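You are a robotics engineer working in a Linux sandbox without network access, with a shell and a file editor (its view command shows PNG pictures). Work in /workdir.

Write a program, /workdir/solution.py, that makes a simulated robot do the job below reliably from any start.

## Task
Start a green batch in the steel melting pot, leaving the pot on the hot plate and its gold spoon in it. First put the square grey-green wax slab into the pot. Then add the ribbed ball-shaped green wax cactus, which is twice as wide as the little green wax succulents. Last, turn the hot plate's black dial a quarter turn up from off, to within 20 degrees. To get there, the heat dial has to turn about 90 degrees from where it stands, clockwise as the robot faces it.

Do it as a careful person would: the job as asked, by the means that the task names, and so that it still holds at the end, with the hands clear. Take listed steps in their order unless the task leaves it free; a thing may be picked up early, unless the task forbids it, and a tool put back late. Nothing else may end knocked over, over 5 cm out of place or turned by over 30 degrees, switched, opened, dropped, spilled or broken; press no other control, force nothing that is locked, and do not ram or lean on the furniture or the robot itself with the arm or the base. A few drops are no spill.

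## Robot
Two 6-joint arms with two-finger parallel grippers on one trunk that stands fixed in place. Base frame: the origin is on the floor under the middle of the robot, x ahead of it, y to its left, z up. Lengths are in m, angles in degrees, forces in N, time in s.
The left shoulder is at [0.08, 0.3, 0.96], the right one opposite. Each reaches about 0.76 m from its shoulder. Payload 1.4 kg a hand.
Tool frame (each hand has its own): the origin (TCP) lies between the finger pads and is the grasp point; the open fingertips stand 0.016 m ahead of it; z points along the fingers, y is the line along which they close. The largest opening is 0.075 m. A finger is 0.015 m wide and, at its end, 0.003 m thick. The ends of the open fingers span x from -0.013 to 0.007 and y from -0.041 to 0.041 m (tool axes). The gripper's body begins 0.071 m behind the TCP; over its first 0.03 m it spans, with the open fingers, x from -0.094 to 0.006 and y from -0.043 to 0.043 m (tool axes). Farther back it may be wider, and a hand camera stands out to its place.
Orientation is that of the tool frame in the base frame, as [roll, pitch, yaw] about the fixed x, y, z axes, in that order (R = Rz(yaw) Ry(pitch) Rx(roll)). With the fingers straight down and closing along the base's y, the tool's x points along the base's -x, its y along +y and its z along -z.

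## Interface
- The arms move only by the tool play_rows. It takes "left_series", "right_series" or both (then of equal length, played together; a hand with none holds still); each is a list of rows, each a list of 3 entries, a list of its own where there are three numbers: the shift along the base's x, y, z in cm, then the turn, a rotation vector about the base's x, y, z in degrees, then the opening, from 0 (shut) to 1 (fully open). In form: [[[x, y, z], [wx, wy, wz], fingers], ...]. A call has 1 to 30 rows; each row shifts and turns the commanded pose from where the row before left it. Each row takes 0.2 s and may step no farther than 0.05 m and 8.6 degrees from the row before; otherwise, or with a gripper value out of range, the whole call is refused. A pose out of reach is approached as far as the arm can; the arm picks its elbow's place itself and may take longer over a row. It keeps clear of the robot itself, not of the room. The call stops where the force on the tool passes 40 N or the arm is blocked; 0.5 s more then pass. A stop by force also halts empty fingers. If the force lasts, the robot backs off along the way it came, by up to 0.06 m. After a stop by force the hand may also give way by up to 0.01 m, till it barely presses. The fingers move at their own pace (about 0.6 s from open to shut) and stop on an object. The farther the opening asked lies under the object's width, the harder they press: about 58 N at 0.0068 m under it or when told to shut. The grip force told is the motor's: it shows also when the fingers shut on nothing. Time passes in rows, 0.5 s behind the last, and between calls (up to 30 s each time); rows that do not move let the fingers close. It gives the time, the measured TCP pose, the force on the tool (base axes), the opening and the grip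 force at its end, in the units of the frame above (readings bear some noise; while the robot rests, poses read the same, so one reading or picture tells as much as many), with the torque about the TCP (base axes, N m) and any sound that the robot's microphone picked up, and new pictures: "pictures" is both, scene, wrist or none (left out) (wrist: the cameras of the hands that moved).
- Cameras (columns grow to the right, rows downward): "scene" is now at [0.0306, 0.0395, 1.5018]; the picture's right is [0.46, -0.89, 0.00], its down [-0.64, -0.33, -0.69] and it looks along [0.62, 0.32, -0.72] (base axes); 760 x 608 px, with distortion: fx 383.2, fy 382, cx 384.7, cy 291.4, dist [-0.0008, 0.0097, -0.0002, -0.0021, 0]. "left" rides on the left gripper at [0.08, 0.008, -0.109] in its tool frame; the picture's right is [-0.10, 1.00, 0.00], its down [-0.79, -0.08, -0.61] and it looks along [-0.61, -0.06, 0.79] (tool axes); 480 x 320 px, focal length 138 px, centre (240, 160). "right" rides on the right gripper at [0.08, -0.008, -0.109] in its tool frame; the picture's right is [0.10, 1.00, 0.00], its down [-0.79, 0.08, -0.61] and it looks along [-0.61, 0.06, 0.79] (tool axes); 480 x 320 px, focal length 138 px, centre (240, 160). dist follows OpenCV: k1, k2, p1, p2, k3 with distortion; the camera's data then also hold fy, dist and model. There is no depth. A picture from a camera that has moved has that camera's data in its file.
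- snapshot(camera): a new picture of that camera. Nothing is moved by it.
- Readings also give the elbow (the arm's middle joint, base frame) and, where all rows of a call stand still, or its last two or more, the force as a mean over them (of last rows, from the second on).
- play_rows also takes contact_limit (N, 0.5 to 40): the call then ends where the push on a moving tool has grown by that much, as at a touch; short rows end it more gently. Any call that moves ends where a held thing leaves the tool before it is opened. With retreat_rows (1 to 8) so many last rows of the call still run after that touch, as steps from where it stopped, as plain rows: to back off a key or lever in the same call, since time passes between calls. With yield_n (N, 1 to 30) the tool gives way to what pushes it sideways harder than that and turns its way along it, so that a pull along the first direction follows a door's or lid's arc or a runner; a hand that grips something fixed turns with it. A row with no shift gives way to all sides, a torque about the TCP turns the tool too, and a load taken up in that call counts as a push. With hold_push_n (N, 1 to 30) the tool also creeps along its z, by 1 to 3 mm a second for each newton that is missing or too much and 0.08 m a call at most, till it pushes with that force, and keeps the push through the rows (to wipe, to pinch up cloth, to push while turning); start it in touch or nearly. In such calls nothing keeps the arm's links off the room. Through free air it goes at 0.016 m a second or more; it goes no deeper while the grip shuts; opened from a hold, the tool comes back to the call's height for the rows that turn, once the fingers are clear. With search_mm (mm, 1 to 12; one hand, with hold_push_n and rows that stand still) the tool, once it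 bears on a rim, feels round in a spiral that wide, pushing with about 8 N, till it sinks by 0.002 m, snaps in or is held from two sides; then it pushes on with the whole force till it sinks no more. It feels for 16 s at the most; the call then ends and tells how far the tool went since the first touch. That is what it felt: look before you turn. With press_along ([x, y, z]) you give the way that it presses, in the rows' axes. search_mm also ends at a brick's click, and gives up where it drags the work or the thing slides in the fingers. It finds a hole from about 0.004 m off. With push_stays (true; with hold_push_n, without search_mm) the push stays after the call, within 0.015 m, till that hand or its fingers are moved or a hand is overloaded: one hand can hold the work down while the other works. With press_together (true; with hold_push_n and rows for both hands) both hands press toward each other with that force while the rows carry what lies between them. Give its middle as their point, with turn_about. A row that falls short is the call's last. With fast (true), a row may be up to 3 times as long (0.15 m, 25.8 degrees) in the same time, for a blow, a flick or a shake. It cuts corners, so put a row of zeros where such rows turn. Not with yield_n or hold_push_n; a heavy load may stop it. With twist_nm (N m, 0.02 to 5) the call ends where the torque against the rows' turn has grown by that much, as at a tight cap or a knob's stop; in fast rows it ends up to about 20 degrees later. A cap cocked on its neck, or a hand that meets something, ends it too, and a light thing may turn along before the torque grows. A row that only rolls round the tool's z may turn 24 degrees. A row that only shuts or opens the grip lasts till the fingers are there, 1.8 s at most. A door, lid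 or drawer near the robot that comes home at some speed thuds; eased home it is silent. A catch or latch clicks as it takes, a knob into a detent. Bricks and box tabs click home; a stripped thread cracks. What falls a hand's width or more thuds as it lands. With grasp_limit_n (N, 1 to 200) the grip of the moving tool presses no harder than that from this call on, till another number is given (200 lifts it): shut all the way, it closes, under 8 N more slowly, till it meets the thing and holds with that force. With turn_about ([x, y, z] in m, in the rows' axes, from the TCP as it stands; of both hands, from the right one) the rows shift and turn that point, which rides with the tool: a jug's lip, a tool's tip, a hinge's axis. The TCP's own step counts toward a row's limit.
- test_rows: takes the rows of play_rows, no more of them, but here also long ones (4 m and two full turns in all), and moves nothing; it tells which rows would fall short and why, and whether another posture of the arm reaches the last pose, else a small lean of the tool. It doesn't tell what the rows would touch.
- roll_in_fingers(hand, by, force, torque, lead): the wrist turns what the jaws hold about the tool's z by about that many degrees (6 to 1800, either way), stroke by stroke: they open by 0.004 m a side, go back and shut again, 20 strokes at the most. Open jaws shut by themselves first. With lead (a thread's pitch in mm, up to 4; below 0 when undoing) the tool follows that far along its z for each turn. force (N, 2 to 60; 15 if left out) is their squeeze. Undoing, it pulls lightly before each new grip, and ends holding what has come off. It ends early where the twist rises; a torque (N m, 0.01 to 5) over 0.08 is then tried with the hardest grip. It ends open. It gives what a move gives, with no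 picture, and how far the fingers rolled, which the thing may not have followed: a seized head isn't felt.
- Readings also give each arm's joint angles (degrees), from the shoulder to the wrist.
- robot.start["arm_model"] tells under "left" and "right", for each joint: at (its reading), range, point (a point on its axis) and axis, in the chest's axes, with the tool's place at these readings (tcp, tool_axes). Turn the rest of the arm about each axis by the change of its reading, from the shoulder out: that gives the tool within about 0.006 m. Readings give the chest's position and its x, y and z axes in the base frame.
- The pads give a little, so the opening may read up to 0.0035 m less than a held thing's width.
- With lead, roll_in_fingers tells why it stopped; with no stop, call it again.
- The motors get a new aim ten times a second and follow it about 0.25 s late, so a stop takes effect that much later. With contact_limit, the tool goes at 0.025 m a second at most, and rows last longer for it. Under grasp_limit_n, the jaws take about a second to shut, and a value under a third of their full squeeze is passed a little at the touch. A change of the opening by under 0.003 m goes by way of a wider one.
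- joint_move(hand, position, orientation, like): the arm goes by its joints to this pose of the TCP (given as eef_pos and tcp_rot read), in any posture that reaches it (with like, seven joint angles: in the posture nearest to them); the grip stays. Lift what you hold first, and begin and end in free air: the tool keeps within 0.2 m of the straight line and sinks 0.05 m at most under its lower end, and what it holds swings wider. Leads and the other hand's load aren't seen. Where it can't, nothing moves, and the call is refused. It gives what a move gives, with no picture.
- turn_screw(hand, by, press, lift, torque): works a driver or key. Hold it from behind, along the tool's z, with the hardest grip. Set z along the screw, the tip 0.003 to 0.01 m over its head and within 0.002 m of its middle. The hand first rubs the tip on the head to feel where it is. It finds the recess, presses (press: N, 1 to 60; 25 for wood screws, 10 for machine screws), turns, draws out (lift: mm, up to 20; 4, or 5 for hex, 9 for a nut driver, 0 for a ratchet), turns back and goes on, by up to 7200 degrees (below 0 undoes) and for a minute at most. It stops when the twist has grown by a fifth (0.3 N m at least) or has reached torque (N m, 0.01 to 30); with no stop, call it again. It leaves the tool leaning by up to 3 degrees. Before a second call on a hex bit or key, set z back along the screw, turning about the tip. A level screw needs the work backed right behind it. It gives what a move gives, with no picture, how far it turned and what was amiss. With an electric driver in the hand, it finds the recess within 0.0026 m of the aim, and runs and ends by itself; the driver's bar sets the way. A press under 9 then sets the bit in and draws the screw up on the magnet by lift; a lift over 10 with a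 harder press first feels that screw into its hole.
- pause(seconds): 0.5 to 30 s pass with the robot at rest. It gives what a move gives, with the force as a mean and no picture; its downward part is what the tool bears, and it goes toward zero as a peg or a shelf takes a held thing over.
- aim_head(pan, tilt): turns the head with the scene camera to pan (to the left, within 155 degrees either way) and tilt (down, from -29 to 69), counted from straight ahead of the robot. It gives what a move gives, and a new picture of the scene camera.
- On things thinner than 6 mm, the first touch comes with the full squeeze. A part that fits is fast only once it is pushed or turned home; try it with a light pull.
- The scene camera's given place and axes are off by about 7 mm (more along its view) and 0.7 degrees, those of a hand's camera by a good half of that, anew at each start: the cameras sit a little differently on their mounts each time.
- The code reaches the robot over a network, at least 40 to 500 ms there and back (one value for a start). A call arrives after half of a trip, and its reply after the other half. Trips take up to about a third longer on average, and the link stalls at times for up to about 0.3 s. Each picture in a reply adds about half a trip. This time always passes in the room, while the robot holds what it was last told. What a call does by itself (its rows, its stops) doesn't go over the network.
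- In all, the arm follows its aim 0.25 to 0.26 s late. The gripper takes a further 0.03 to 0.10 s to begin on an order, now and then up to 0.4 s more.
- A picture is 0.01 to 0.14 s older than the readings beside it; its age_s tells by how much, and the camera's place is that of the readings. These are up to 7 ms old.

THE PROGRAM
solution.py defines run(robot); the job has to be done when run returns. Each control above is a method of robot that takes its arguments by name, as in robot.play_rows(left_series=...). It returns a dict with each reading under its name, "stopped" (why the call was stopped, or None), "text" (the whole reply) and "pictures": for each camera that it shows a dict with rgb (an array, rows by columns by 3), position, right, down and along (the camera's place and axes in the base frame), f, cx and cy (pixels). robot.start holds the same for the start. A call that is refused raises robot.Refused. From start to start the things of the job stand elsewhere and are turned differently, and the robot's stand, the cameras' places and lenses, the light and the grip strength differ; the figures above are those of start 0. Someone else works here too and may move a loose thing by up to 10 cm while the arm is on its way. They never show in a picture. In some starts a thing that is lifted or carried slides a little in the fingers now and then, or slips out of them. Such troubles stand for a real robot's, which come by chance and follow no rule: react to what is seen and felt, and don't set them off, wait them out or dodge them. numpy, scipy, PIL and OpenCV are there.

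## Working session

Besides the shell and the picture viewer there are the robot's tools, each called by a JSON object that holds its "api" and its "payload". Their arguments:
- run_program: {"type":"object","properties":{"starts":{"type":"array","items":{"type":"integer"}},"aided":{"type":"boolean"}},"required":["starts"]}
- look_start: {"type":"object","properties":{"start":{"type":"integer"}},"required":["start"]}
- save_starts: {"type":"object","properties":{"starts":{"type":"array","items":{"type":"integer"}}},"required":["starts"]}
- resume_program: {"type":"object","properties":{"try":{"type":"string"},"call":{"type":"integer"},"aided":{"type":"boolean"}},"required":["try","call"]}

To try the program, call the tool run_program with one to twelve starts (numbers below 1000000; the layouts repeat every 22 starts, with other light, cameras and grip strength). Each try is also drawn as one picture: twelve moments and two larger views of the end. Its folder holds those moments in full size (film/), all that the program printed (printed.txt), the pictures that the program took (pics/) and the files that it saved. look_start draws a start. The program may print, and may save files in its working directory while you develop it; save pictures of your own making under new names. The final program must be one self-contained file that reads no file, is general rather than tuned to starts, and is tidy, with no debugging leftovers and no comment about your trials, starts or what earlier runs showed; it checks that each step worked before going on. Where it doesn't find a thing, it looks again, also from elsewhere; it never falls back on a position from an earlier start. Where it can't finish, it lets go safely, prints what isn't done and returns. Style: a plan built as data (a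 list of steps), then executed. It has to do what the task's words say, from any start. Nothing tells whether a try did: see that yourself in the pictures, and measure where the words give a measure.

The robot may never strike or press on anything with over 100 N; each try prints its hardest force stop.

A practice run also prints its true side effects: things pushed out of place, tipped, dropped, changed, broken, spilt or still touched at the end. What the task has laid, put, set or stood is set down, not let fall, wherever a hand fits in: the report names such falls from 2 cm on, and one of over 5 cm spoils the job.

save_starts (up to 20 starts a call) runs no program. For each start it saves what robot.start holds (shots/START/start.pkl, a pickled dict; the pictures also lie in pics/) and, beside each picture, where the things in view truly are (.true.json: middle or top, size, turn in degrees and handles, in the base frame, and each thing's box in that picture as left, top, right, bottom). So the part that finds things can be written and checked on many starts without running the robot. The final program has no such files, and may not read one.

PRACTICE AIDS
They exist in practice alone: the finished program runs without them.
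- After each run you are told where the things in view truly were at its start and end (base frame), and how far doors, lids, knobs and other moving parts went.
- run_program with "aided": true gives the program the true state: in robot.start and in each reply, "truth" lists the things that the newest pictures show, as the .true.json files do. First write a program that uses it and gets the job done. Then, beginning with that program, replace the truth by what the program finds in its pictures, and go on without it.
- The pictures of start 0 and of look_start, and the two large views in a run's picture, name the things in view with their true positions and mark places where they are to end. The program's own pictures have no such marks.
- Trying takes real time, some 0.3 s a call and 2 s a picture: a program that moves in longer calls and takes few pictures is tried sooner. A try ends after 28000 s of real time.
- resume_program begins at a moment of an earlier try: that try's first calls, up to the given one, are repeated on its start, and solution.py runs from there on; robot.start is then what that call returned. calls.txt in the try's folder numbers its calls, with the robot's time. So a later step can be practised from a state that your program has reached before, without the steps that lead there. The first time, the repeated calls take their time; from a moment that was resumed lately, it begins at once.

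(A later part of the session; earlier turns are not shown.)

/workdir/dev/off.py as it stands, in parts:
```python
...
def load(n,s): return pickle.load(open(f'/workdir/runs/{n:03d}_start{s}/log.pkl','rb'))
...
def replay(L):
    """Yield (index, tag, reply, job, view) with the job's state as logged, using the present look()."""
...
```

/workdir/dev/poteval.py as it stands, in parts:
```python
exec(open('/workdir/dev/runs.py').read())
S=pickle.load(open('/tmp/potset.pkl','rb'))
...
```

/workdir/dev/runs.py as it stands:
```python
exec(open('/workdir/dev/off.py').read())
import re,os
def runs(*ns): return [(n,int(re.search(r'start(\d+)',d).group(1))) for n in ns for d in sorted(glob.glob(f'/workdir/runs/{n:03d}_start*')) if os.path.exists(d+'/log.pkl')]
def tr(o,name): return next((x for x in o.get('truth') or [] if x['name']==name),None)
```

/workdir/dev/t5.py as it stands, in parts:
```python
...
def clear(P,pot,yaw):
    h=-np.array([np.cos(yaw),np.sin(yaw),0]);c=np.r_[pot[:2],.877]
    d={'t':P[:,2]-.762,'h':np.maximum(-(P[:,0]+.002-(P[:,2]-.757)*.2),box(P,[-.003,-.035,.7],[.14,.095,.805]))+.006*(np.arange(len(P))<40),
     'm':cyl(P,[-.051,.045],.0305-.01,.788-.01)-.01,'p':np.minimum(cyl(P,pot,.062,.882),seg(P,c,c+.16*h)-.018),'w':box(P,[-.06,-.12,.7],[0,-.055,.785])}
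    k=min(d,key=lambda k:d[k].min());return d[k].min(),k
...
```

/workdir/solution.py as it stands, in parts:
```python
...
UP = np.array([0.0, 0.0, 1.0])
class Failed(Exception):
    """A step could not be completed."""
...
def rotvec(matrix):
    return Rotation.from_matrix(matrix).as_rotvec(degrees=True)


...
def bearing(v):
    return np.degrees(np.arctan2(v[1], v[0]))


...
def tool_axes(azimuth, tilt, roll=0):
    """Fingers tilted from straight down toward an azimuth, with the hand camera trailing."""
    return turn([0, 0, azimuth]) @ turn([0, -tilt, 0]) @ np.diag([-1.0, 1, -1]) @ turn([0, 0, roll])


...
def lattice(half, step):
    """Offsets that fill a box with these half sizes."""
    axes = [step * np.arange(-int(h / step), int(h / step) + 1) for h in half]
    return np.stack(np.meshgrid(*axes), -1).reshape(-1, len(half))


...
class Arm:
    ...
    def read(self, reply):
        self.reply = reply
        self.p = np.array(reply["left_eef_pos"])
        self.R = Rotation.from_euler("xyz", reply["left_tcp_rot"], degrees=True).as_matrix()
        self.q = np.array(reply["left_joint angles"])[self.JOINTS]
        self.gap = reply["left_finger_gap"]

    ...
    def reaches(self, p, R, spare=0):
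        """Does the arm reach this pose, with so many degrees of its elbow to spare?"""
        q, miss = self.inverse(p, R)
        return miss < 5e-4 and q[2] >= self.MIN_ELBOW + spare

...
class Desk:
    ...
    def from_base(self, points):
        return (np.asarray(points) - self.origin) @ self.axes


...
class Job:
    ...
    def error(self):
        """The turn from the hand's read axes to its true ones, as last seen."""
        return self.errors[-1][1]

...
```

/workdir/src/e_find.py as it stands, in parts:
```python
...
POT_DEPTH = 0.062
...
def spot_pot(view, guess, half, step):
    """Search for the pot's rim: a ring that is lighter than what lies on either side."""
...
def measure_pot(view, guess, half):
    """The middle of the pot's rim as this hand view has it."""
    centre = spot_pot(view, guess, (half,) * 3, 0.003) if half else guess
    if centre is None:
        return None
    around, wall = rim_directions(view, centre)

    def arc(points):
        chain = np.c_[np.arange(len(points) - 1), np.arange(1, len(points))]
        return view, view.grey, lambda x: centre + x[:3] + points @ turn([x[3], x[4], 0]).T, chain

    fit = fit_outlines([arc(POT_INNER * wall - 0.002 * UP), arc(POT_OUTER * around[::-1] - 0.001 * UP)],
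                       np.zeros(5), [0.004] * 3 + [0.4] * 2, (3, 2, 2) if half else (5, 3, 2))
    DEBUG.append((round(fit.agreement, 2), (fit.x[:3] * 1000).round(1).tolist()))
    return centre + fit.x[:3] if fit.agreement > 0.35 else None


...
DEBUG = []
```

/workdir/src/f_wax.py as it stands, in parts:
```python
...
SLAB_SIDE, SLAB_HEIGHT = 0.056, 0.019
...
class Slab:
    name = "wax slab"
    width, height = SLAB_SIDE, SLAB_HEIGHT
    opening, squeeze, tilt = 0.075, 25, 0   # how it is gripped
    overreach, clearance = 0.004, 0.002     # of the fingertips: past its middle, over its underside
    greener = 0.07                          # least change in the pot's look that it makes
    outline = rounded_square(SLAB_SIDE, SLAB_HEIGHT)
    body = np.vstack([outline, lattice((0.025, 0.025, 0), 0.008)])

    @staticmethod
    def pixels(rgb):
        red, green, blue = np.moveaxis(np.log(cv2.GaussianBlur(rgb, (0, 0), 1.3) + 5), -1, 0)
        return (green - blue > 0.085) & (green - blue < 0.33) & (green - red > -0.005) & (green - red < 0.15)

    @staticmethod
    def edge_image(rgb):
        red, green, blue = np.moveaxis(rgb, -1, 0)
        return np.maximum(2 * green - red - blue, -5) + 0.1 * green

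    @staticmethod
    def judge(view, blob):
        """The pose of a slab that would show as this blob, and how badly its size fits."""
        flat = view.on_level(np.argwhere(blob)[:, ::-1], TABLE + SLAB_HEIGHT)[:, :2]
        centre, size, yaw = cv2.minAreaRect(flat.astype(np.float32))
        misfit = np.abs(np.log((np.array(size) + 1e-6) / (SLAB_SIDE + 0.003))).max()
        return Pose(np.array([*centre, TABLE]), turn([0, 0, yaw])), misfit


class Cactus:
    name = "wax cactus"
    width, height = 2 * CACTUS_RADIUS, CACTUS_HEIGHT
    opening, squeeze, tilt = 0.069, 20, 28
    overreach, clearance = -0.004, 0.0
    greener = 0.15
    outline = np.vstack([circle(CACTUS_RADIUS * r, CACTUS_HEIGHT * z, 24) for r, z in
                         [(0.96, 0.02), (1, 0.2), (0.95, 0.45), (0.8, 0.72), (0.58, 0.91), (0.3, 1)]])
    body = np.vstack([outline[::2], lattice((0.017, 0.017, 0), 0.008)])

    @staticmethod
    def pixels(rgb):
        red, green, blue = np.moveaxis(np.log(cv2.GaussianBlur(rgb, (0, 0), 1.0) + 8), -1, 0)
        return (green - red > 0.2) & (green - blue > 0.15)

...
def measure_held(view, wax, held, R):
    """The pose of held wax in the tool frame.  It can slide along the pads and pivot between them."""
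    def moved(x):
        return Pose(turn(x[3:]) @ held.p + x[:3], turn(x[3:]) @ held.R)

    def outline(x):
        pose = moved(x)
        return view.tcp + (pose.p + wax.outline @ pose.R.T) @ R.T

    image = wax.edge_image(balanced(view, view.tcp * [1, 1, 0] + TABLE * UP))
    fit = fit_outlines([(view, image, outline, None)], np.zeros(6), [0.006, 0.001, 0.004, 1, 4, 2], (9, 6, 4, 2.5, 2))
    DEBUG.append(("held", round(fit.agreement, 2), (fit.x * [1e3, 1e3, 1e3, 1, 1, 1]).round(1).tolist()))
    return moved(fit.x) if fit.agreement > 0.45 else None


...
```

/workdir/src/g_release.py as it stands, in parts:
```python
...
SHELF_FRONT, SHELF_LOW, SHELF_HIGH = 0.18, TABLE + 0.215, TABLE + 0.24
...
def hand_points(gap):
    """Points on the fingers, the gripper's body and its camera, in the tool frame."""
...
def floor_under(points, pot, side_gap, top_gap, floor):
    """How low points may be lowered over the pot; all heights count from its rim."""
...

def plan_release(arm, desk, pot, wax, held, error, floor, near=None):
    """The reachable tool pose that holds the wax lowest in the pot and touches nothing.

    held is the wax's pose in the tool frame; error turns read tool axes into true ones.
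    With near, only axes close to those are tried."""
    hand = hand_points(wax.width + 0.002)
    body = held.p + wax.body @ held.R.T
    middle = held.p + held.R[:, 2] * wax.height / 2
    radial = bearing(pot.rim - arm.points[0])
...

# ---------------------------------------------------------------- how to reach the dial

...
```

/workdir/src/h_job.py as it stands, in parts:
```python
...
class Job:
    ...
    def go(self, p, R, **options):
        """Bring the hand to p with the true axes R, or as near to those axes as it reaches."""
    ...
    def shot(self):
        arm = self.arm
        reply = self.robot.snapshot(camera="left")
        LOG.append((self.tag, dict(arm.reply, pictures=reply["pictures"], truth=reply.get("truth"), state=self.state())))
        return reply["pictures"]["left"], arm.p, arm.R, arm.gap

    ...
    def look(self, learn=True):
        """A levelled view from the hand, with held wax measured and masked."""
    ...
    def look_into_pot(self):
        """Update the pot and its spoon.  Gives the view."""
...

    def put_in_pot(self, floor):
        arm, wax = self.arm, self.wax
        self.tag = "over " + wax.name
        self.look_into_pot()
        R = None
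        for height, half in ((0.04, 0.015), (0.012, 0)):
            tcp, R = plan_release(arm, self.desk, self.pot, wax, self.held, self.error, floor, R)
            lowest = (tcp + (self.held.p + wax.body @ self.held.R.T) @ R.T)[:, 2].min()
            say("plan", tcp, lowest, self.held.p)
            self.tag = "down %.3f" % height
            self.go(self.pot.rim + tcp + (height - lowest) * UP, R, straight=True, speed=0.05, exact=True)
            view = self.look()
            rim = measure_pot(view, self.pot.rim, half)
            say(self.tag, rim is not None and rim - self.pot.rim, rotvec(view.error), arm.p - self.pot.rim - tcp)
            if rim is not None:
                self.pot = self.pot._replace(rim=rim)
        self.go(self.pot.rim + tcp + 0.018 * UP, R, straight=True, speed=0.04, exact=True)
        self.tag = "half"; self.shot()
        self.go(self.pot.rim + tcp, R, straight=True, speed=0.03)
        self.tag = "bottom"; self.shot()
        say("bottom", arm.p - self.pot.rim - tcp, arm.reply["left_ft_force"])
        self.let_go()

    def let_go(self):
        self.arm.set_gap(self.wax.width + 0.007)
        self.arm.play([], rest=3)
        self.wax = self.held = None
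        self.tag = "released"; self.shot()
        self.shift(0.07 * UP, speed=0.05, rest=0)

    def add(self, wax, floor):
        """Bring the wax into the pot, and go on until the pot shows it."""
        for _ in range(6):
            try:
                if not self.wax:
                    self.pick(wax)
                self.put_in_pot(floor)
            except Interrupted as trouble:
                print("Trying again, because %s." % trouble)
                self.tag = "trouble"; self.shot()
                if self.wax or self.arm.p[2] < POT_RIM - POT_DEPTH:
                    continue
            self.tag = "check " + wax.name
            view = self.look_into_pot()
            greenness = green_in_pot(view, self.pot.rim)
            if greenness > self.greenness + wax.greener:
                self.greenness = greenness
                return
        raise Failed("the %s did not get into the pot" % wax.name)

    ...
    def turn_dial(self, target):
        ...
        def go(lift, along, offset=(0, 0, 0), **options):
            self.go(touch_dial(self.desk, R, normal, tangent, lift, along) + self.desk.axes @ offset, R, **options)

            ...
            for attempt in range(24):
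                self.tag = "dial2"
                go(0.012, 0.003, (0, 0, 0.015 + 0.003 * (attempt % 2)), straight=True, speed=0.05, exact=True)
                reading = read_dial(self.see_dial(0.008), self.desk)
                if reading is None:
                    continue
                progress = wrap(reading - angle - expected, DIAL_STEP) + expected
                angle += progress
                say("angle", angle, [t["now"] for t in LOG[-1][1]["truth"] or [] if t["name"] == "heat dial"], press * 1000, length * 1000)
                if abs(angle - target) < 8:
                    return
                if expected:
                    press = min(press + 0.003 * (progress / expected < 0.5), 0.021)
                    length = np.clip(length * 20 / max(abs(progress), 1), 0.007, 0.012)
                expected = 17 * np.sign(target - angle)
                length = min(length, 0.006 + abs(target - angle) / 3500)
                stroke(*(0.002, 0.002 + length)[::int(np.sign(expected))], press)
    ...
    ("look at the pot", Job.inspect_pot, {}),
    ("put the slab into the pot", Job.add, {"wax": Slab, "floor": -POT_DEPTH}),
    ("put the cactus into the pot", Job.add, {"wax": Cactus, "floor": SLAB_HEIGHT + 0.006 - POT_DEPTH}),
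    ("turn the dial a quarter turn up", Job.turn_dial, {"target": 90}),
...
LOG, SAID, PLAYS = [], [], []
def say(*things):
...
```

```bash
cd /workdir; python - <<'E'
def sub(f,a,b):
    s=open(f).read();assert a in s,(f,a);open(f,'w').write(s.replace(a,b,1))
s=open('src/g_release.py').read()
i=s.index('def plan_release');j=s.index('# ---------------------------------------------------------------- how to reach the dial')
s=s[:i]+'''def plan_release(arm, desk, pot, wax, held, error, near=None):
    """The reachable tool pose that holds the wax lowest in the pot and touches nothing.

    held is the wax's pose in the tool frame; error turns read tool axes into true ones.
    Axes close to near are preferred."""
    hand = hand_points(wax.width + 0.002)
    body = held.p + wax.body @ held.R.T
    middle = held.p + held.R[:, 2] * wax.height / 2
    floor = wax.bed - POT_DEPTH
    radial = bearing(pot.rim - arm.points[0])
    places = lattice((0.024, 0.024, 0), 0.004)
    options = []
    for swing, tilt, roll in lattice((3, 8, 2), 1) * [10, 3, 12] + [0, 50, 0]:
        R = tool_axes(radial + swing, tilt, roll)
        tcp = places - R @ middle * [1, 1, 0]
        for points, gaps in ((hand, (0.006, 0.006, -POT_DEPTH)), (body, (0.004, 0.002, floor))):
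            cloud = tcp[:, None] + points @ R.T
            lift = (floor_under(cloud, pot, *gaps) - cloud[..., 2]).max(1)
            tcp[:, 2] += lift if points is hand else np.maximum(lift, 0)
        cloud = pot.rim + tcp[:, None] + hand @ R.T
        under_shelf = ((desk.from_base(cloud)[..., 0] > SHELF_FRONT - 0.012) & (cloud[..., 2] > SHELF_LOW - 0.09)).any(1)
        fall = tcp[:, 2] + (R @ middle)[2] - wax.height / 2 - floor
        cost = fall + 0.15 * np.linalg.norm(places, axis=1) + under_shelf
        awkward = abs(swing) + abs(roll) + (0 if near is None else 5 * np.linalg.norm(rotvec(R @ near.T)))
        options.append((cost.min() + 6e-5 * awkward, tcp[cost.argmin()], R, (swing, tilt, roll, round(1000 * fall[cost.argmin()]))))
    for cost, tcp, R, info in sorted(options, key=lambda option: option[0]):
        if cost < 0.06 and all(arm.reaches(pot.rim + tcp + h * UP, error.T @ R, 3) for h in (0, 0.025)):
            DEBUG.append(info)
            return tcp, R
    raise Failed("the hand finds no way into the pot")


'''+s[j:]
open('src/g_release.py','w').write(s)
sub('src/f_wax.py','''    greener = 0.07                          # least change in the pot's look that it makes
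''','''    bed = 0.0                               # how high over the pot's floor it comes to lie
    greener = 0.07                          # least change in the pot's look that it makes
''')
sub('src/f_wax.py','''    greener = 0.15
''','''    bed = SLAB_HEIGHT + 0.006
    greener = 0.15
''')
s=open('src/h_job.py').read()
i=s.index('    def put_in_pot');j=s.index('    def let_go')
s=s[:i]+'''    def over_release(self, height, near=None):
        """Plan where to let go, and hold the wax over that place, so high over the rim."""
        tcp, R = plan_release(self.arm, self.desk, self.pot, self.wax, self.held, self.error, near)
        lowest = (tcp + (self.held.p + self.wax.body @ self.held.R.T) @ R.T)[:, 2].min()
        say("plan", tcp, lowest, self.held.p)
        self.go(self.pot.rim + tcp + (height - lowest) * UP, R, straight=True, speed=0.05, exact=True)
        return self.pot.rim + tcp, R

    def put_in_pot(self):
        self.tag = "over " + self.wax.name
        self.look_into_pot()
        p, R = self.over_release(0.04)
        self.tag = "down 0.040"
        view = self.look()
        rim = measure_pot(view, self.pot.rim, 0.012)
        say(self.tag, rim is not None and rim - self.pot.rim, rotvec(view.error))
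        if rim is not None:
            self.pot = self.pot._replace(rim=rim)
        p, R = self.over_release(0.01, near=R)
        self.go(p + 0.018 * UP, R, straight=True, speed=0.04, exact=True)
        self.go(p, R, straight=True, speed=0.03)
        self.tag = "bottom"; self.shot()
        say("bottom", self.arm.p - p, self.arm.reply["left_ft_force"])
        self.let_go()

'''+s[j:]
s=s.replace('def add(self, wax, floor):','def add(self, wax):').replace('self.put_in_pot(floor)','self.put_in_pot()')
s=s.replace('{"wax": Slab, "floor": -POT_DEPTH}','{"wax": Slab}').replace('{"wax": Cactus, "floor": SLAB_HEIGHT + 0.006 - POT_DEPTH}','{"wax": Cactus}')
s=s.replace('''[t["now"] for t in LOG[-1][1]["truth"] or [] if''','''[t["now"] for t in LOG[-1][1].get("truth") or [] if''')
open('src/h_job.py','w').write(s)
sub('src/e_find.py','''    centre = spot_pot(view, guess, (half,) * 3, 0.003) if half else guess
''','''    centre = spot_pot(view, guess, (half,) * 3, 0.003)
''')
sub('src/e_find.py','''(3, 2, 2) if half else (5, 3, 2))''','''(3, 2, 2))''')
sub('src/e_find.py','''if fit.agreement > 0.35 else None''','''if fit.agreement > 0.45 else None''')
E
cat src/[a-y]_*.py > solution.py; cat > /tmp/t8.py <<'E'
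exec(open('/workdir/dev/runs.py').read())
import time
for n,s in runs(18):
    for i,t,o,J,v in replay(load(n,s)):
        if t.startswith('over'):
            t0=time.time();DEBUG.clear();plan_release(J.arm,J.desk,J.pot,J.wax,J.held,J.error);print(s,t,[int(x) for x in DEBUG[-1]],'%.1fs'%(time.time()-t0))
E
python /tmp/t8.py
```

```text
26 over wax slab [0, 50, 0, 29] 4.6s
26 over wax cactus [0, 47, 0, 10] 5.2s
34 over wax slab [0, 62, 0, 33] 5.4s
34 over wax cactus [0, 62, 0, 16] 7.1s
36 over wax slab [0, 38, 0, 23] 3.7s
36 over wax cactus [0, 35, 0, 4] 4.1s
37 over wax slab [0, 68, 0, 32] 5.7s
38 over wax slab [0, 35, 0, 20] 4.4s
38 over wax cactus [0, 41, 0, 5] 4.9s
40 over wax slab [0, 68, 0, 33] 6.1s
40 over wax cactus [-10, 65, 0, 24] 6.6s
41 over wax slab [0, 44, 0, 30] 3.7s
41 over wax cactus [0, 44, 0, 7] 4.0s
61 over wax slab [-20, 56, 0, 31] 4.5s
61 over wax cactus [-20, 56, 0, 13] 4.7s
```

```bash
cd /workdir; python - <<'E'
def sub(f,a,b):
    s=open(f).read();assert a in s,(f,a);open(f,'w').write(s.replace(a,b,1))
sub('src/g_release.py','lattice((3, 8, 2), 1) * [10, 3, 12] + [0, 50, 0]:\n        R = tool_axes(radial + swing, tilt, roll)\n','''lattice((3, 8, 1), 1) * [10, 3, 12] + [0, 50, 0]:
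        R = tool_axes(radial + swing, tilt, roll)
        change = 0 if near is None else np.linalg.norm(rotvec(R @ near.T))
        if change > 18:
            continue
''')
sub('src/g_release.py','''        awkward = abs(swing) + abs(roll) + (0 if near is None else 5 * np.linalg.norm(rotvec(R @ near.T)))
''','''        awkward = abs(swing) + abs(roll) + 5 * change
''')
E
cat src/[a-y]_*.py > solution.py; python /tmp/t8.py | tail -3
```

```text
41 over wax cactus [0, 44, 0, 7] 2.5s
61 over wax slab [-20, 56, 0, 31] 2.7s
61 over wax cactus [-20, 56, 0, 13] 3.0s
```

{"api": "run_program", "payload": {"starts": [1002,1005,1008,1009,1010,1011,1012,1014]}}

```text
start 1002: the program ran to its end; ended at 219 s after 157 calls; force stops 0; side effects: none; picture: runs/019_start1002/film.png
truly, at the start (base frame, m): grey-green wax slab middle [0.509, 0.085, 0.759], turned -45.0 degrees; steel melting pot middle [0.726, 0.212, 0.849], turned -43.0 degrees; green wax cactus middle [0.511, 0.448, 0.764], turned -37.0 degrees; heat dial middle [0.716, 0.103, 0.778], turned to 0.0 degrees (shut 0.0, open 252.0); pink heart mould middle [0.442, 0.384, 0.756], turned -42.0 degrees; seven-cup succulent mould middle [0.3, 0.494, 0.836], turned -35.0 degrees; rose-shaped wax succulent middle [0.579, 0.342, 0.759], turned -45.0 degrees; tulip glass of lime hearts middle [0.584, 0.387, 0.777], turned 6.0 degrees; sage wax heart middle [0.616, 0.359, 0.803], turned 144.0 degrees; pointed wax succulent middle [0.601, 0.321, 0.758], turned -45.0 degrees; tool case lid middle [0.352, 0.529, 0.815], turned to -0.0 degrees (shut 0.0, open 100.0); flat daisy mould middle [0.59, 0.221, 0.755], turned -32.0 degrees; orange daisy glass candle middle [0.569, 0.436, 0.771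], turned -45.0 degrees; black plastic spacer middle [0.484, 0.502, 0.753], turned -129.0 degrees; white tool case middle [0.352, 0.529, 0.778], turned -45.0 degrees; tulip glass of sage hearts middle [0.627, 0.362, 0.777], turned -11.0 degrees
truly, at the end (base frame, m): grey-green wax slab middle [0.751, 0.188, 0.829], turned -31.0 degrees; steel melting pot middle [0.726, 0.212, 0.849], turned -43.0 degrees; green wax cactus middle [0.759, 0.186, 0.853], turned -76.0 degrees; heat dial middle [0.716, 0.103, 0.778], turned to 88.8 degrees (shut 0.0, open 252.0); white tissue middle [0.657, -0.203, 0.794], its own corners [[0.62, -0.227, 0.772], [0.653, -0.244, 0.779], [0.7, -0.181, 0.784], [0.67, -0.171, 0.763]], 47% lying open; seven-cup succulent mould middle [0.3, 0.494, 0.836], turned -35.0 degrees; gloves box middle [0.626, -0.457, 0.752], turned -34.0 degrees; vanilla oil bottle middle [0.389, 0.757, 1.018], turned -135.0 degrees; steel weighing dish middle [0.477, 0.704, 1.01], turned -45.0 degrees; blue silicone tub middle [0.377, 0.582, 0.838], turned -45.0 degrees; tool case lid middle [0.352, 0.529, 0.815], turned to -0.0 degrees (shut 0.0, open 100.0); dye chips box middle [0.667, -0.495, 0.791], turned -56.0 degrees; power strip middle [0.725, -0.266, 0.767], turned -62.0 degrees; cotton wicks box middle [0.72, -0.274, 0.737], turned -37.0 degrees; kitchen scale tare button middle [0.19, 0.572, 0.769], slid to -0.0 (shut 0.0, open 0.002); hot plate plug middle [0.746, -0.241, 0.794], turned -62.0 degrees
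truly, parts that move: heat dial turns from 0 (shut) to 252 (open) degrees: 0 at the start, 0 to 88.8 on the way, 88.8 at the end; tool case lid turns from 0 (shut) to 100 (open) degrees: -0 at the start, -0 to -0 on the way, -0 at the end; kitchen scale tare button slides from 0 (shut) to 2 (open) mm: -0 at the start, -0 to -0 on the way, -0 at the end
Done.

start 1005: the program ran to its end; ended at 208 s after 141 calls; force stops 0; side effects: none; picture: runs/019_start1005/film.png
truly, at the start (base frame, m): grey-green wax slab middle [0.509, 0.085, 0.759], turned -45.0 degrees; steel melting pot middle [0.726, 0.212, 0.849], turned -43.0 degrees; green wax cactus middle [0.511, 0.448, 0.764], turned -37.0 degrees; heat dial middle [0.716, 0.103, 0.778], turned to 0.0 degrees (shut 0.0, open 252.0); pink heart mould middle [0.442, 0.384, 0.756], turned -42.0 degrees; seven-cup succulent mould middle [0.3, 0.494, 0.836], turned -35.0 degrees; rose-shaped wax succulent middle [0.579, 0.342, 0.759], turned -45.0 degrees; tulip glass of lime hearts middle [0.584, 0.387, 0.777], turned 6.0 degrees; tool case lid middle [0.352, 0.529, 0.815], turned to -0.0 degrees (shut 0.0, open 100.0); pointed wax succulent middle [0.601, 0.321, 0.758], turned -45.0 degrees; orange daisy glass candle middle [0.569, 0.436, 0.771], turned -45.0 degrees; flat daisy mould middle [0.59, 0.221, 0.755], turned -32.0 degrees; sage wax heart middle [0.628, 0.352, 0.801], turned -144.0 degrees; black plastic spacer middle [0.484, 0.502, 0.753], turned -129.0 degrees; white tool case middle [0.352, 0.529, 0.778], turned -45.0 degrees; tulip glass of sage hearts middle [0.627, 0.362, 0.777], turned -11.0 degrees
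truly, at the end (base frame, m): grey-green wax slab middle [0.751, 0.185, 0.829], turned -4.0 degrees; steel melting pot middle [0.726, 0.212, 0.849], turned -42.0 degrees; green wax cactus middle [0.765, 0.192, 0.859], turned -78.0 degrees; heat dial middle [0.716, 0.103, 0.778], turned to 83.1 degrees (shut 0.0, open 252.0); white tissue middle [0.657, -0.203, 0.794], its own corners [[0.62, -0.227, 0.772], [0.653, -0.244, 0.779], [0.7, -0.181, 0.784], [0.67, -0.171, 0.763]], 47% lying open; gloves box middle [0.626, -0.457, 0.752], turned -34.0 degrees; seven-cup succulent mould middle [0.3, 0.494, 0.836], turned -35.0 degrees; steel weighing dish middle [0.477, 0.704, 1.01], turned -45.0 degrees; blue silicone tub middle [0.377, 0.582, 0.838], turned -45.0 degrees; dye chips box middle [0.667, -0.495, 0.791], turned -56.0 degrees; tool case lid middle [0.352, 0.529, 0.815], turned to -0.0 degrees (shut 0.0, open 100.0); power strip middle [0.725, -0.266, 0.767], turned -62.0 degrees; cotton wicks box middle [0.72, -0.274, 0.737], turned -37.0 degrees; hot plate plug middle [0.746, -0.241, 0.794], turned -62.0 degrees; kitchen scale tare button middle [0.19, 0.572, 0.769], slid to -0.0 (shut 0.0, open 0.002); white tool case middle [0.352, 0.529, 0.778], turned -45.0 degrees
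truly, parts that move: heat dial turns from 0 (shut) to 252 (open) degrees: 0 at the start, 0 to 83.1 on the way, 83.1 at the end; tool case lid turns from 0 (shut) to 100 (open) degrees: -0 at the start, -0 to -0 on the way, -0 at the end; kitchen scale tare button slides from 0 (shut) to 2 (open) mm: -0 at the start, -0 to -0 on the way, -0 at the end
Done.

start 1008: the program ran to its end; ended at 212 s after 150 calls; force stops 0; side effects: none; picture: runs/019_start1008/film.png
truly, at the start (base frame, m): grey-green wax slab middle [0.509, 0.085, 0.759], turned -45.0 degrees; steel melting pot middle [0.726, 0.212, 0.849], turned -43.0 degrees; green wax cactus middle [0.511, 0.448, 0.764], turned -37.0 degrees; heat dial middle [0.716, 0.103, 0.778], turned to 0.0 degrees (shut 0.0, open 252.0); pink heart mould middle [0.442, 0.384, 0.756], turned -42.0 degrees; lime wax heart middle [0.585, 0.379, 0.803], turned 122.0 degrees; seven-cup succulent mould middle [0.3, 0.494, 0.836], turned -35.0 degrees; rose-shaped wax succulent middle [0.579, 0.342, 0.759], turned -45.0 degrees; tulip glass of lime hearts middle [0.584, 0.387, 0.777], turned 6.0 degrees; tool case lid middle [0.352, 0.529, 0.815], turned to -0.0 degrees (shut 0.0, open 100.0); pointed wax succulent middle [0.601, 0.321, 0.758], turned -45.0 degrees; flat daisy mould middle [0.59, 0.221, 0.755], turned -32.0 degrees; orange daisy glass candle middle [0.569, 0.436, 0.771], turned -45.0 degrees; black plastic spacer middle [0.484, 0.502, 0.753], turned -129.0 degrees; white tool case middle [0.352, 0.529, 0.778], turned -45.0 degrees; tulip glass of sage hearts middle [0.627, 0.362, 0.777], turned -11.0 degrees
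truly, at the end (base frame, m): steel melting pot middle [0.726, 0.212, 0.849], turned -43.0 degrees; green wax cactus middle [0.755, 0.185, 0.853], turned -78.0 degrees; heat dial middle [0.716, 0.103, 0.778], turned to 84.7 degrees (shut 0.0, open 252.0); vanilla oil bottle cap middle [0.389, 0.757, 1.055], turned -135.0 degrees; white tissue middle [0.657, -0.203, 0.794], its own corners [[0.62, -0.227, 0.772], [0.653, -0.244, 0.779], [0.7, -0.181, 0.784], [0.67, -0.171, 0.763]], 47% lying open; vanilla oil bottle middle [0.389, 0.757, 1.018], turned -135.0 degrees; seven-cup succulent mould middle [0.3, 0.494, 0.836], turned -35.0 degrees; gloves box middle [0.626, -0.457, 0.752], turned -34.0 degrees; steel weighing dish middle [0.477, 0.704, 1.01], turned -45.0 degrees; blue silicone tub middle [0.377, 0.582, 0.838], turned -45.0 degrees; tool case lid middle [0.352, 0.529, 0.815], turned to -0.0 degrees (shut 0.0, open 100.0); power strip middle [0.725, -0.266, 0.767], turned -62.0 degrees; cotton wicks box middle [0.72, -0.274, 0.737], turned -37.0 degrees; hot plate plug middle [0.746, -0.241, 0.794], turned -62.0 degrees; kitchen scale tare button middle [0.19, 0.572, 0.769], slid to -0.0 (shut 0.0, open 0.002); white tool case middle [0.352, 0.529, 0.778], turned -45.0 degrees
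truly, parts that move: heat dial turns from 0 (shut) to 252 (open) degrees: 0 at the start, 0 to 84.7 on the way, 84.7 at the end; tool case lid turns from 0 (shut) to 100 (open) degrees: -0 at the start, -0 to -0 on the way, -0 at the end; kitchen scale tare button slides from 0 (shut) to 2 (open) mm: -0 at the start, -0 to -0 on the way, -0 at the end
Done.

start 1009: the program ran to its end; ended at 229 s after 141 calls; force stops 0; side effects: none; picture: runs/019_start1009/film.png
truly, at the start (base frame, m): grey-green wax slab middle [0.334, 0.233, 0.759], turned -50.0 degrees; steel melting pot middle [0.681, 0.329, 0.849], turned -51.0 degrees; green wax cactus middle [0.44, 0.589, 0.764], turned -37.0 degrees; heat dial middle [0.645, 0.244, 0.778], turned to 0.0 degrees (shut 0.0, open 252.0); flat daisy mould middle [0.519, 0.362, 0.755], turned -32.0 degrees; small flower mould middle [0.543, 0.284, 0.756], turned -20.0 degrees; gloves box middle [0.555, -0.316, 0.752], turned -34.0 degrees; dye chips box middle [0.596, -0.353, 0.791], turned -56.0 degrees; cactus mould middle [0.584, 0.247, 0.769], turned -45.0 degrees; pointed wax succulent middle [0.531, 0.462, 0.758], turned -45.0 degrees; rose-shaped wax succulent middle [0.508, 0.484, 0.759], turned -45.0 degrees; plump-leaved wax succulent middle [0.562, 0.452, 0.757], turned -45.0 degrees; lime wax heart middle [0.501, 0.526, 0.81], turned -156.0 degrees; sage wax heart middle [0.546, 0.501, 0.803], turned 144.0 degrees; lime wax heart middle [0.514, 0.521, 0.803], turned 122.0 degrees; pink heart mould middle [0.371, 0.525, 0.756], turned -42.0 degrees
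truly, at the end (base frame, m): steel melting pot middle [0.682, 0.329, 0.849], turned -53.0 degrees; green wax cactus middle [0.704, 0.297, 0.853], turned -64.0 degrees; heat dial middle [0.645, 0.244, 0.778], turned to 87.1 degrees (shut 0.0, open 252.0); gloves box middle [0.555, -0.316, 0.752], turned -34.0 degrees; dye chips box middle [0.596, -0.353, 0.791], turned -56.0 degrees; seven-cup succulent mould middle [0.229, 0.635, 0.836], turned -35.0 degrees; white tissue middle [0.586, -0.061, 0.794], its own corners [[0.549, -0.086, 0.772], [0.582, -0.103, 0.779], [0.629, -0.04, 0.784], [0.599, -0.03, 0.763]], 47% lying open; power strip middle [0.654, -0.124, 0.767], turned -62.0 degrees; cotton wicks box middle [0.649, -0.133, 0.737], turned -37.0 degrees; tool case lid middle [0.282, 0.67, 0.815], turned to -0.0 degrees (shut 0.0, open 100.0); hot plate plug middle [0.675, -0.099, 0.794], turned -62.0 degrees; blue silicone tub middle [0.306, 0.723, 0.838], turned -45.0 degrees; red pen cap middle [0.536, -0.272, 0.538], turned 120.0 degrees; white tool case middle [0.281, 0.67, 0.778], turned -45.0 degrees; pink heart mould middle [0.371, 0.525, 0.756], turned -42.0 degrees; scrap of wrapping film middle [0.652, -0.044, 0.763], turned -38.0 degrees
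truly, parts that move: heat dial turns from 0 (shut) to 252 (open) degrees: 0 at the start, 0 to 87.1 on the way, 87.1 at the end; tool case lid turns from 0 (shut) to 100 (open) degrees: -0 at the start, -0 to -0 on the way, -0 at the end
Done.

start 1010: the program ran to its end; ended at 213 s after 118 calls; force stops 0; side effects: none; picture: runs/019_start1010/film.png
truly, at the start (base frame, m): grey-green wax slab middle [0.438, 0.156, 0.759], turned -45.0 degrees; steel melting pot middle [0.656, 0.283, 0.849], turned -43.0 degrees; green wax cactus middle [0.44, 0.518, 0.764], turned -37.0 degrees; heat dial middle [0.645, 0.173, 0.778], turned to 0.0 degrees (shut 0.0, open 252.0); flat daisy mould middle [0.519, 0.291, 0.755], turned -32.0 degrees; lime wax heart middle [0.501, 0.455, 0.81], turned -156.0 degrees; rose-shaped wax succulent middle [0.508, 0.413, 0.759], turned -45.0 degrees; pink heart mould middle [0.371, 0.455, 0.756], turned -42.0 degrees; pointed wax succulent middle [0.531, 0.391, 0.758], turned -45.0 degrees; small flower mould middle [0.543, 0.213, 0.756], turned -20.0 degrees; lime wax heart middle [0.513, 0.471, 0.808], turned 72.0 degrees; plump-leaved wax succulent middle [0.562, 0.381, 0.757], turned -45.0 degrees; tulip glass of lime hearts middle [0.513, 0.458, 0.777], turned 6.0 degrees; gloves box middle [0.555, -0.386, 0.752], turned -34.0 degrees; ochre wax heart middle [0.472, 0.47, 0.754], turned 155.0 degrees; tulip glass of sage hearts middle [0.556, 0.432, 0.777], turned -11.0 degrees
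truly, at the end (base frame, m): grey-green wax slab middle [0.681, 0.258, 0.829], turned -22.0 degrees; steel melting pot middle [0.656, 0.283, 0.849], turned -43.0 degrees; green wax cactus middle [0.685, 0.255, 0.853], turned -67.0 degrees; heat dial middle [0.645, 0.173, 0.778], turned to 89.1 degrees (shut 0.0, open 252.0); gloves box middle [0.555, -0.386, 0.752], turned -34.0 degrees; dye chips box middle [0.596, -0.424, 0.791], turned -56.0 degrees; white tissue middle [0.586, -0.132, 0.794], its own corners [[0.549, -0.156, 0.772], [0.582, -0.174, 0.779], [0.629, -0.11, 0.784], [0.599, -0.101, 0.763]], 47% lying open; seven-cup succulent mould middle [0.229, 0.564, 0.836], turned -35.0 degrees; power strip middle [0.654, -0.195, 0.767], turned -62.0 degrees; cotton wicks box middle [0.649, -0.204, 0.737], turned -37.0 degrees; hot plate plug middle [0.675, -0.17, 0.794], turned -62.0 degrees; tool case lid middle [0.282, 0.6, 0.815], turned to -0.0 degrees (shut 0.0, open 100.0); steel weighing dish middle [0.407, 0.774, 1.01], turned -45.0 degrees; blue silicone tub middle [0.306, 0.653, 0.838], turned -45.0 degrees; scrap of wrapping film middle [0.652, -0.115, 0.763], turned -38.0 degrees; red power switch middle [0.709, -0.166, 0.785], turned to 11.0 degrees (shut -11.0, open 11.0)
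truly, parts that move: heat dial turns from 0 (shut) to 252 (open) degrees: 0 at the start, 0 to 89.1 on the way, 89.1 at the end; tool case lid turns from 0 (shut) to 100 (open) degrees: -0 at the start, -0 to -0 on the way, -0 at the end; red power switch turns from -11 (shut) to 11 (open) degrees: 11 at the start, 11 to 11 on the way, 11 at the end
Done.

start 1011: the program ran to its end; ended at 200 s after 138 calls; force stops 0; side effects: none; picture: runs/019_start1011/film.png
truly, at the start (base frame, m): grey-green wax slab middle [0.474, 0.12, 0.759], turned -45.0 degrees; steel melting pot middle [0.691, 0.248, 0.849], turned -43.0 degrees; green wax cactus middle [0.476, 0.483, 0.764], turned -37.0 degrees; heat dial middle [0.68, 0.138, 0.778], turned to 0.0 degrees (shut 0.0, open 252.0); pink heart mould middle [0.407, 0.419, 0.756], turned -42.0 degrees; flat daisy mould middle [0.554, 0.256, 0.755], turned -32.0 degrees; ochre wax heart middle [0.508, 0.435, 0.754], turned 155.0 degrees; pointed wax succulent middle [0.566, 0.356, 0.758], turned -45.0 degrees; plump-leaved wax succulent middle [0.597, 0.346, 0.757], turned -45.0 degrees; orange daisy glass candle middle [0.534, 0.472, 0.771], turned -45.0 degrees; small flower mould middle [0.578, 0.178, 0.756], turned -20.0 degrees; bead-leaved wax succulent middle [0.621, 0.33, 0.757], turned -45.0 degrees; gloves box middle [0.591, -0.422, 0.752], turned -34.0 degrees; seven-cup succulent mould middle [0.264, 0.529, 0.836], turned -35.0 degrees; pink daisy glass candle middle [0.587, 0.457, 0.771], turned -45.0 degrees; tulip glass of blue hearts middle [0.639, 0.374, 0.777], turned -28.0 degrees
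truly, at the end (base frame, m): steel melting pot middle [0.691, 0.249, 0.849], turned -45.0 degrees; green wax cactus middle [0.719, 0.224, 0.853], turned -84.0 degrees; heat dial middle [0.68, 0.138, 0.778], turned to 85.5 degrees (shut 0.0, open 252.0); gloves box middle [0.591, -0.422, 0.752], turned -34.0 degrees; white tissue middle [0.621, -0.167, 0.794], its own corners [[0.585, -0.192, 0.772], [0.617, -0.209, 0.779], [0.664, -0.146, 0.784], [0.634, -0.136, 0.763]], 47% lying open; seven-cup succulent mould middle [0.264, 0.529, 0.836], turned -35.0 degrees; dye chips box middle [0.631, -0.459, 0.791], turned -56.0 degrees; tool case lid middle [0.317, 0.564, 0.815], turned to -0.0 degrees (shut 0.0, open 100.0); blue silicone tub middle [0.342, 0.617, 0.838], turned -45.0 degrees; steel weighing dish middle [0.442, 0.739, 1.01], turned -45.0 degrees; power strip middle [0.69, -0.23, 0.767], turned -62.0 degrees; cotton wicks box middle [0.684, -0.239, 0.737], turned -37.0 degrees; hot plate plug middle [0.711, -0.205, 0.794], turned -62.0 degrees; white tool case middle [0.317, 0.564, 0.778], turned -45.0 degrees; kitchen scale tare button middle [0.155, 0.607, 0.769], slid to -0.0 (shut 0.0, open 0.002); red power switch middle [0.745, -0.201, 0.785], turned to 11.0 degrees (shut -11.0, open 11.0)
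truly, parts that move: heat dial turns from 0 (shut) to 252 (open) degrees: 0 at the start, 0 to 85.5 on the way, 85.5 at the end; tool case lid turns from 0 (shut) to 100 (open) degrees: -0 at the start, -0 to -0 on the way, -0 at the end; kitchen scale tare button slides from 0 (shut) to 2 (open) mm: -0 at the start, -0 to -0 on the way, -0 at the end; red power switch turns from -11 (shut) to 11 (open) degrees: 11 at the start, 11 to 11 on the way, 11 at the end
Done.

start 1012: the program ran to its end; ended at 215 s after 152 calls; force stops 0; side effects: none; picture: runs/019_start1012/film.png
truly, at the start (base frame, m): grey-green wax slab middle [0.509, 0.085, 0.759], turned -45.0 degrees; steel melting pot middle [0.726, 0.212, 0.849], turned -43.0 degrees; green wax cactus middle [0.511, 0.448, 0.764], turned -37.0 degrees; heat dial middle [0.716, 0.103, 0.778], turned to 0.0 degrees (shut 0.0, open 252.0); pink heart mould middle [0.442, 0.384, 0.756], turned -42.0 degrees; seven-cup succulent mould middle [0.3, 0.494, 0.836], turned -35.0 degrees; rose-shaped wax succulent middle [0.579, 0.342, 0.759], turned -45.0 degrees; tulip glass of lime hearts middle [0.584, 0.387, 0.777], turned 6.0 degrees; sage wax heart middle [0.616, 0.359, 0.803], turned 144.0 degrees; pointed wax succulent middle [0.601, 0.321, 0.758], turned -45.0 degrees; flat daisy mould middle [0.59, 0.221, 0.755], turned -32.0 degrees; tool case lid middle [0.352, 0.529, 0.815], turned to -0.0 degrees (shut 0.0, open 100.0); black plastic spacer middle [0.484, 0.502, 0.753], turned -129.0 degrees; tulip glass of sage hearts middle [0.627, 0.362, 0.777], turned -11.0 degrees; white tool case middle [0.352, 0.529, 0.778], turned -45.0 degrees; plump-leaved wax succulent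 middle [0.632, 0.31, 0.757], turned -45.0 degrees
truly, at the end (base frame, m): steel melting pot middle [0.726, 0.212, 0.849], turned -43.0 degrees; green wax cactus middle [0.755, 0.185, 0.853], turned -60.0 degrees; heat dial middle [0.716, 0.103, 0.778], turned to 87.0 degrees (shut 0.0, open 252.0); white tissue middle [0.657, -0.203, 0.794], its own corners [[0.62, -0.227, 0.772], [0.653, -0.244, 0.779], [0.7, -0.181, 0.784], [0.67, -0.171, 0.763]], 47% lying open; seven-cup succulent mould middle [0.3, 0.494, 0.836], turned -35.0 degrees; gloves box middle [0.626, -0.457, 0.752], turned -34.0 degrees; steel weighing dish middle [0.477, 0.704, 1.01], turned -45.0 degrees; blue silicone tub middle [0.377, 0.582, 0.838], turned -45.0 degrees; tool case lid middle [0.352, 0.529, 0.815], turned to -0.0 degrees (shut 0.0, open 100.0); dye chips box middle [0.667, -0.495, 0.791], turned -56.0 degrees; power strip middle [0.725, -0.266, 0.767], turned -62.0 degrees; cotton wicks box middle [0.72, -0.274, 0.737], turned -37.0 degrees; kitchen scale tare button middle [0.19, 0.572, 0.769], slid to -0.0 (shut 0.0, open 0.002); hot plate plug middle [0.746, -0.241, 0.794], turned -62.0 degrees; white tool case middle [0.352, 0.529, 0.778], turned -45.0 degrees; kitchen scale middle [0.212, 0.672, 0.759], turned -45.0 degrees
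truly, parts that move: heat dial turns from 0 (shut) to 252 (open) degrees: 0 at the start, 0 to 87 on the way, 87 at the end; tool case lid turns from 0 (shut) to 100 (open) degrees: -0 at the start, -0 to -0 on the way, -0 at the end; kitchen scale tare button slides from 0 (shut) to 2 (open) mm: -0 at the start, -0 to -0 on the way, -0 at the end
Done.

start 1014: the program ran to its end; ended at 201 s after 144 calls; force stops 0; side effects: none; picture: runs/019_start1014/film.png
truly, at the start (base frame, m): grey-green wax slab middle [0.438, 0.085, 0.759], turned -45.0 degrees; steel melting pot middle [0.656, 0.212, 0.849], turned -43.0 degrees; green wax cactus middle [0.44, 0.448, 0.764], turned -37.0 degrees; heat dial middle [0.645, 0.103, 0.778], turned to 0.0 degrees (shut 0.0, open 252.0); pink heart mould middle [0.371, 0.384, 0.756], turned -42.0 degrees; rose-shaped wax succulent middle [0.508, 0.342, 0.759], turned -45.0 degrees; ochre wax heart middle [0.472, 0.399, 0.754], turned 155.0 degrees; sage wax heart middle [0.546, 0.359, 0.803], turned 144.0 degrees; tulip glass of lime hearts middle [0.513, 0.387, 0.777], turned 6.0 degrees; pointed wax succulent middle [0.531, 0.321, 0.758], turned -45.0 degrees; flat daisy mould middle [0.519, 0.221, 0.755], turned -32.0 degrees; tulip glass of sage hearts middle [0.556, 0.362, 0.777], turned -11.0 degrees; orange daisy glass candle middle [0.499, 0.436, 0.771], turned -45.0 degrees; plump-leaved wax succulent middle [0.562, 0.31, 0.757], turned -45.0 degrees; white tissue middle [0.586, -0.203, 0.794], its own corners [[0.549, -0.227, 0.772], [0.582, -0.244, 0.779], [0.629, -0.181, 0.784], [0.599, -0.171, 0.763]], 47% lying open; bead-leaved wax succulent middle [0.586, 0.294, 0.757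], turned -45.0 degrees
truly, at the end (base frame, m): grey-green wax slab middle [0.679, 0.189, 0.834], turned -28.0 degrees; steel melting pot middle [0.656, 0.212, 0.849], turned -43.0 degrees; green wax cactus middle [0.688, 0.186, 0.859], turned -82.0 degrees; heat dial middle [0.645, 0.103, 0.778], turned to 89.4 degrees (shut 0.0, open 252.0); white tissue middle [0.586, -0.203, 0.794], its own corners [[0.549, -0.227, 0.772], [0.582, -0.244, 0.779], [0.629, -0.181, 0.784], [0.599, -0.171, 0.763]], 47% lying open; gloves box middle [0.555, -0.457, 0.752], turned -34.0 degrees; steel weighing dish middle [0.407, 0.704, 1.01], turned -45.0 degrees; power strip middle [0.654, -0.266, 0.767], turned -62.0 degrees; cotton wicks box middle [0.649, -0.274, 0.737], turned -37.0 degrees; dye chips box middle [0.596, -0.495, 0.791], turned -56.0 degrees; hot plate plug middle [0.675, -0.241, 0.794], turned -62.0 degrees; seven-cup succulent mould middle [0.229, 0.494, 0.836], turned -35.0 degrees; blue silicone tub middle [0.306, 0.582, 0.838], turned -45.0 degrees; tool case lid middle [0.282, 0.529, 0.815], turned to -0.0 degrees (shut 0.0, open 100.0); red power switch middle [0.709, -0.237, 0.785], turned to 11.0 degrees (shut -11.0, open 11.0); white tool case middle [0.281, 0.529, 0.778], turned -45.0 degrees
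truly, parts that move: heat dial turns from 0 (shut) to 252 (open) degrees: 0 at the start, 0 to 89.4 on the way, 89.4 at the end; tool case lid turns from 0 (shut) to 100 (open) degrees: -0 at the start, -0 to -0 on the way, -0 at the end; red power switch turns from -11 (shut) to 11 (open) degrees: 11 at the start, 11 to 11 on the way, 11 at the end
Done.
```

```bash
cd /workdir; cp -r src keep/src_019; cat > dev/brief.sh <<'E'
for d in "$@"; do echo "== $d"; grep -E "^(look|grip|STOP|lifted|plan|down|bottom)" $d/say.txt | cut -d'|' -f1 | awk '/^look/{printf "L%s ",$3} /^grip/{printf "g%s ",$2} /^lifted/{printf "h%s ",$3} /^STOP/{printf "%s ",$0} /^plan/{printf "p%s ",$4} /^down/{printf "d%s ",$3} /^bottom/{printf "b%s\n",$2}' | sed -E 's/\.[0-9]([],])/\1/g'; done
E
sh dev/brief.sh runs/019*
```

```text
== runs/019_start1002
L[-6,2,-1] L[0,-0,0] g0.054 h[10,-0,19] p[14,-1,19] d[-4,-1,2] p[14,-1,17] b[-1,-0,-1]
L[-4,8,-0] L[-0,2,0] g0.051 h[5,-0,22] p[4,-0,22] d[-0,2,1] p[5,-0,21] b[-1,0,-0]
== runs/019_start1005
L[-2,3,-4] L[-0,-1,1] g0.054 h[16,-1,18] p[19,-2,18] d[-0,-4,0] p[17,-1,20] b[-1,-0,-0]
L[-1,-2,-6] L[-1,0,-0] g0.051 h[6,-0,21] p[5,-0,23] d[1,-1,-1] p[5,-0,23] b[-1,-0,0]
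== runs/019_start1008
L[14,-1,-0] L[-0,-2,1] g0.054 h[13,-0,19] p[15,-1,20] d[1,-0,0] p[14,-0,21] b[-1,0,-1]
L[20,17,-5] L[-1,-4,0] g0.051 h[5,-0,22] p[5,-0,23] d[-0,1,1] p[5,-0,22] b[-1,-0,-1]
== runs/019_start1009
L[5,17,-1] L[-0,1,-1] g0.054 h[9,-0,18] p[9,-0,22] d[0,-0,-0] p[9,-0,22] b[-2,-1,-5]
L[9,42,3] L[-3,-1,3] L[1,-0,-2] g0.051 h[9,-0,18] p[10,-0,18] d[0,0,1] p[11,0,16] b[-0,1,-1]
== runs/019_start1010
L[18,-1,-1] L[0,1,-0] g0.053 h[9,-0,19] p[10,-0,21] d[0,-0,0] p[10,-0,21] b[-1,0,-2]
L[8,12,3] L[2,-1,-2] g0.051 h[5,-0,22] p[7,-0,20] d[-0,0,0] p[7,-0,19] b[-1,-0,1]
== runs/019_start1011
L[7,-7,-0] L[0,-0,-0] g0.054 h[12,-0,20] p[12,-0,24] d[0,-0,1] p[8,0,21] b[-0,-0,0]
L[13,8,2] L[-5,-0,5] g0.051 h[10,-0,21] p[10,-0,25] d[1,2,2] p[10,-0,24] b[1,0,-4]
== runs/019_start1012
L[1,-5,-0] L[-1,-3,-0] g0.054 h[14,-0,19] p[18,-1,17] d[-0,-0,1] p[17,-1,17] b[-0,0,-5]
L[2,-0,2] L[0,-2,-0] g0.051 h[4,-0,24] p[4,-0,24] d[-1,-0,1] p[4,-0,24] b[-2,-0,-8]
== runs/019_start1014
L[-6,19,-1] L[0,0,1] g0.054 h[9,-0,20] p[9,0,23] d[0,-0,0] p[9,-0,18] b[-2,0,-2]
L[-7,18,-6] L[-0,-1,-1] g0.051 h[5,-0,20] p[6,-0,20] d[0,1,-0] p[6,0,19] b[-0,-0,0]
```

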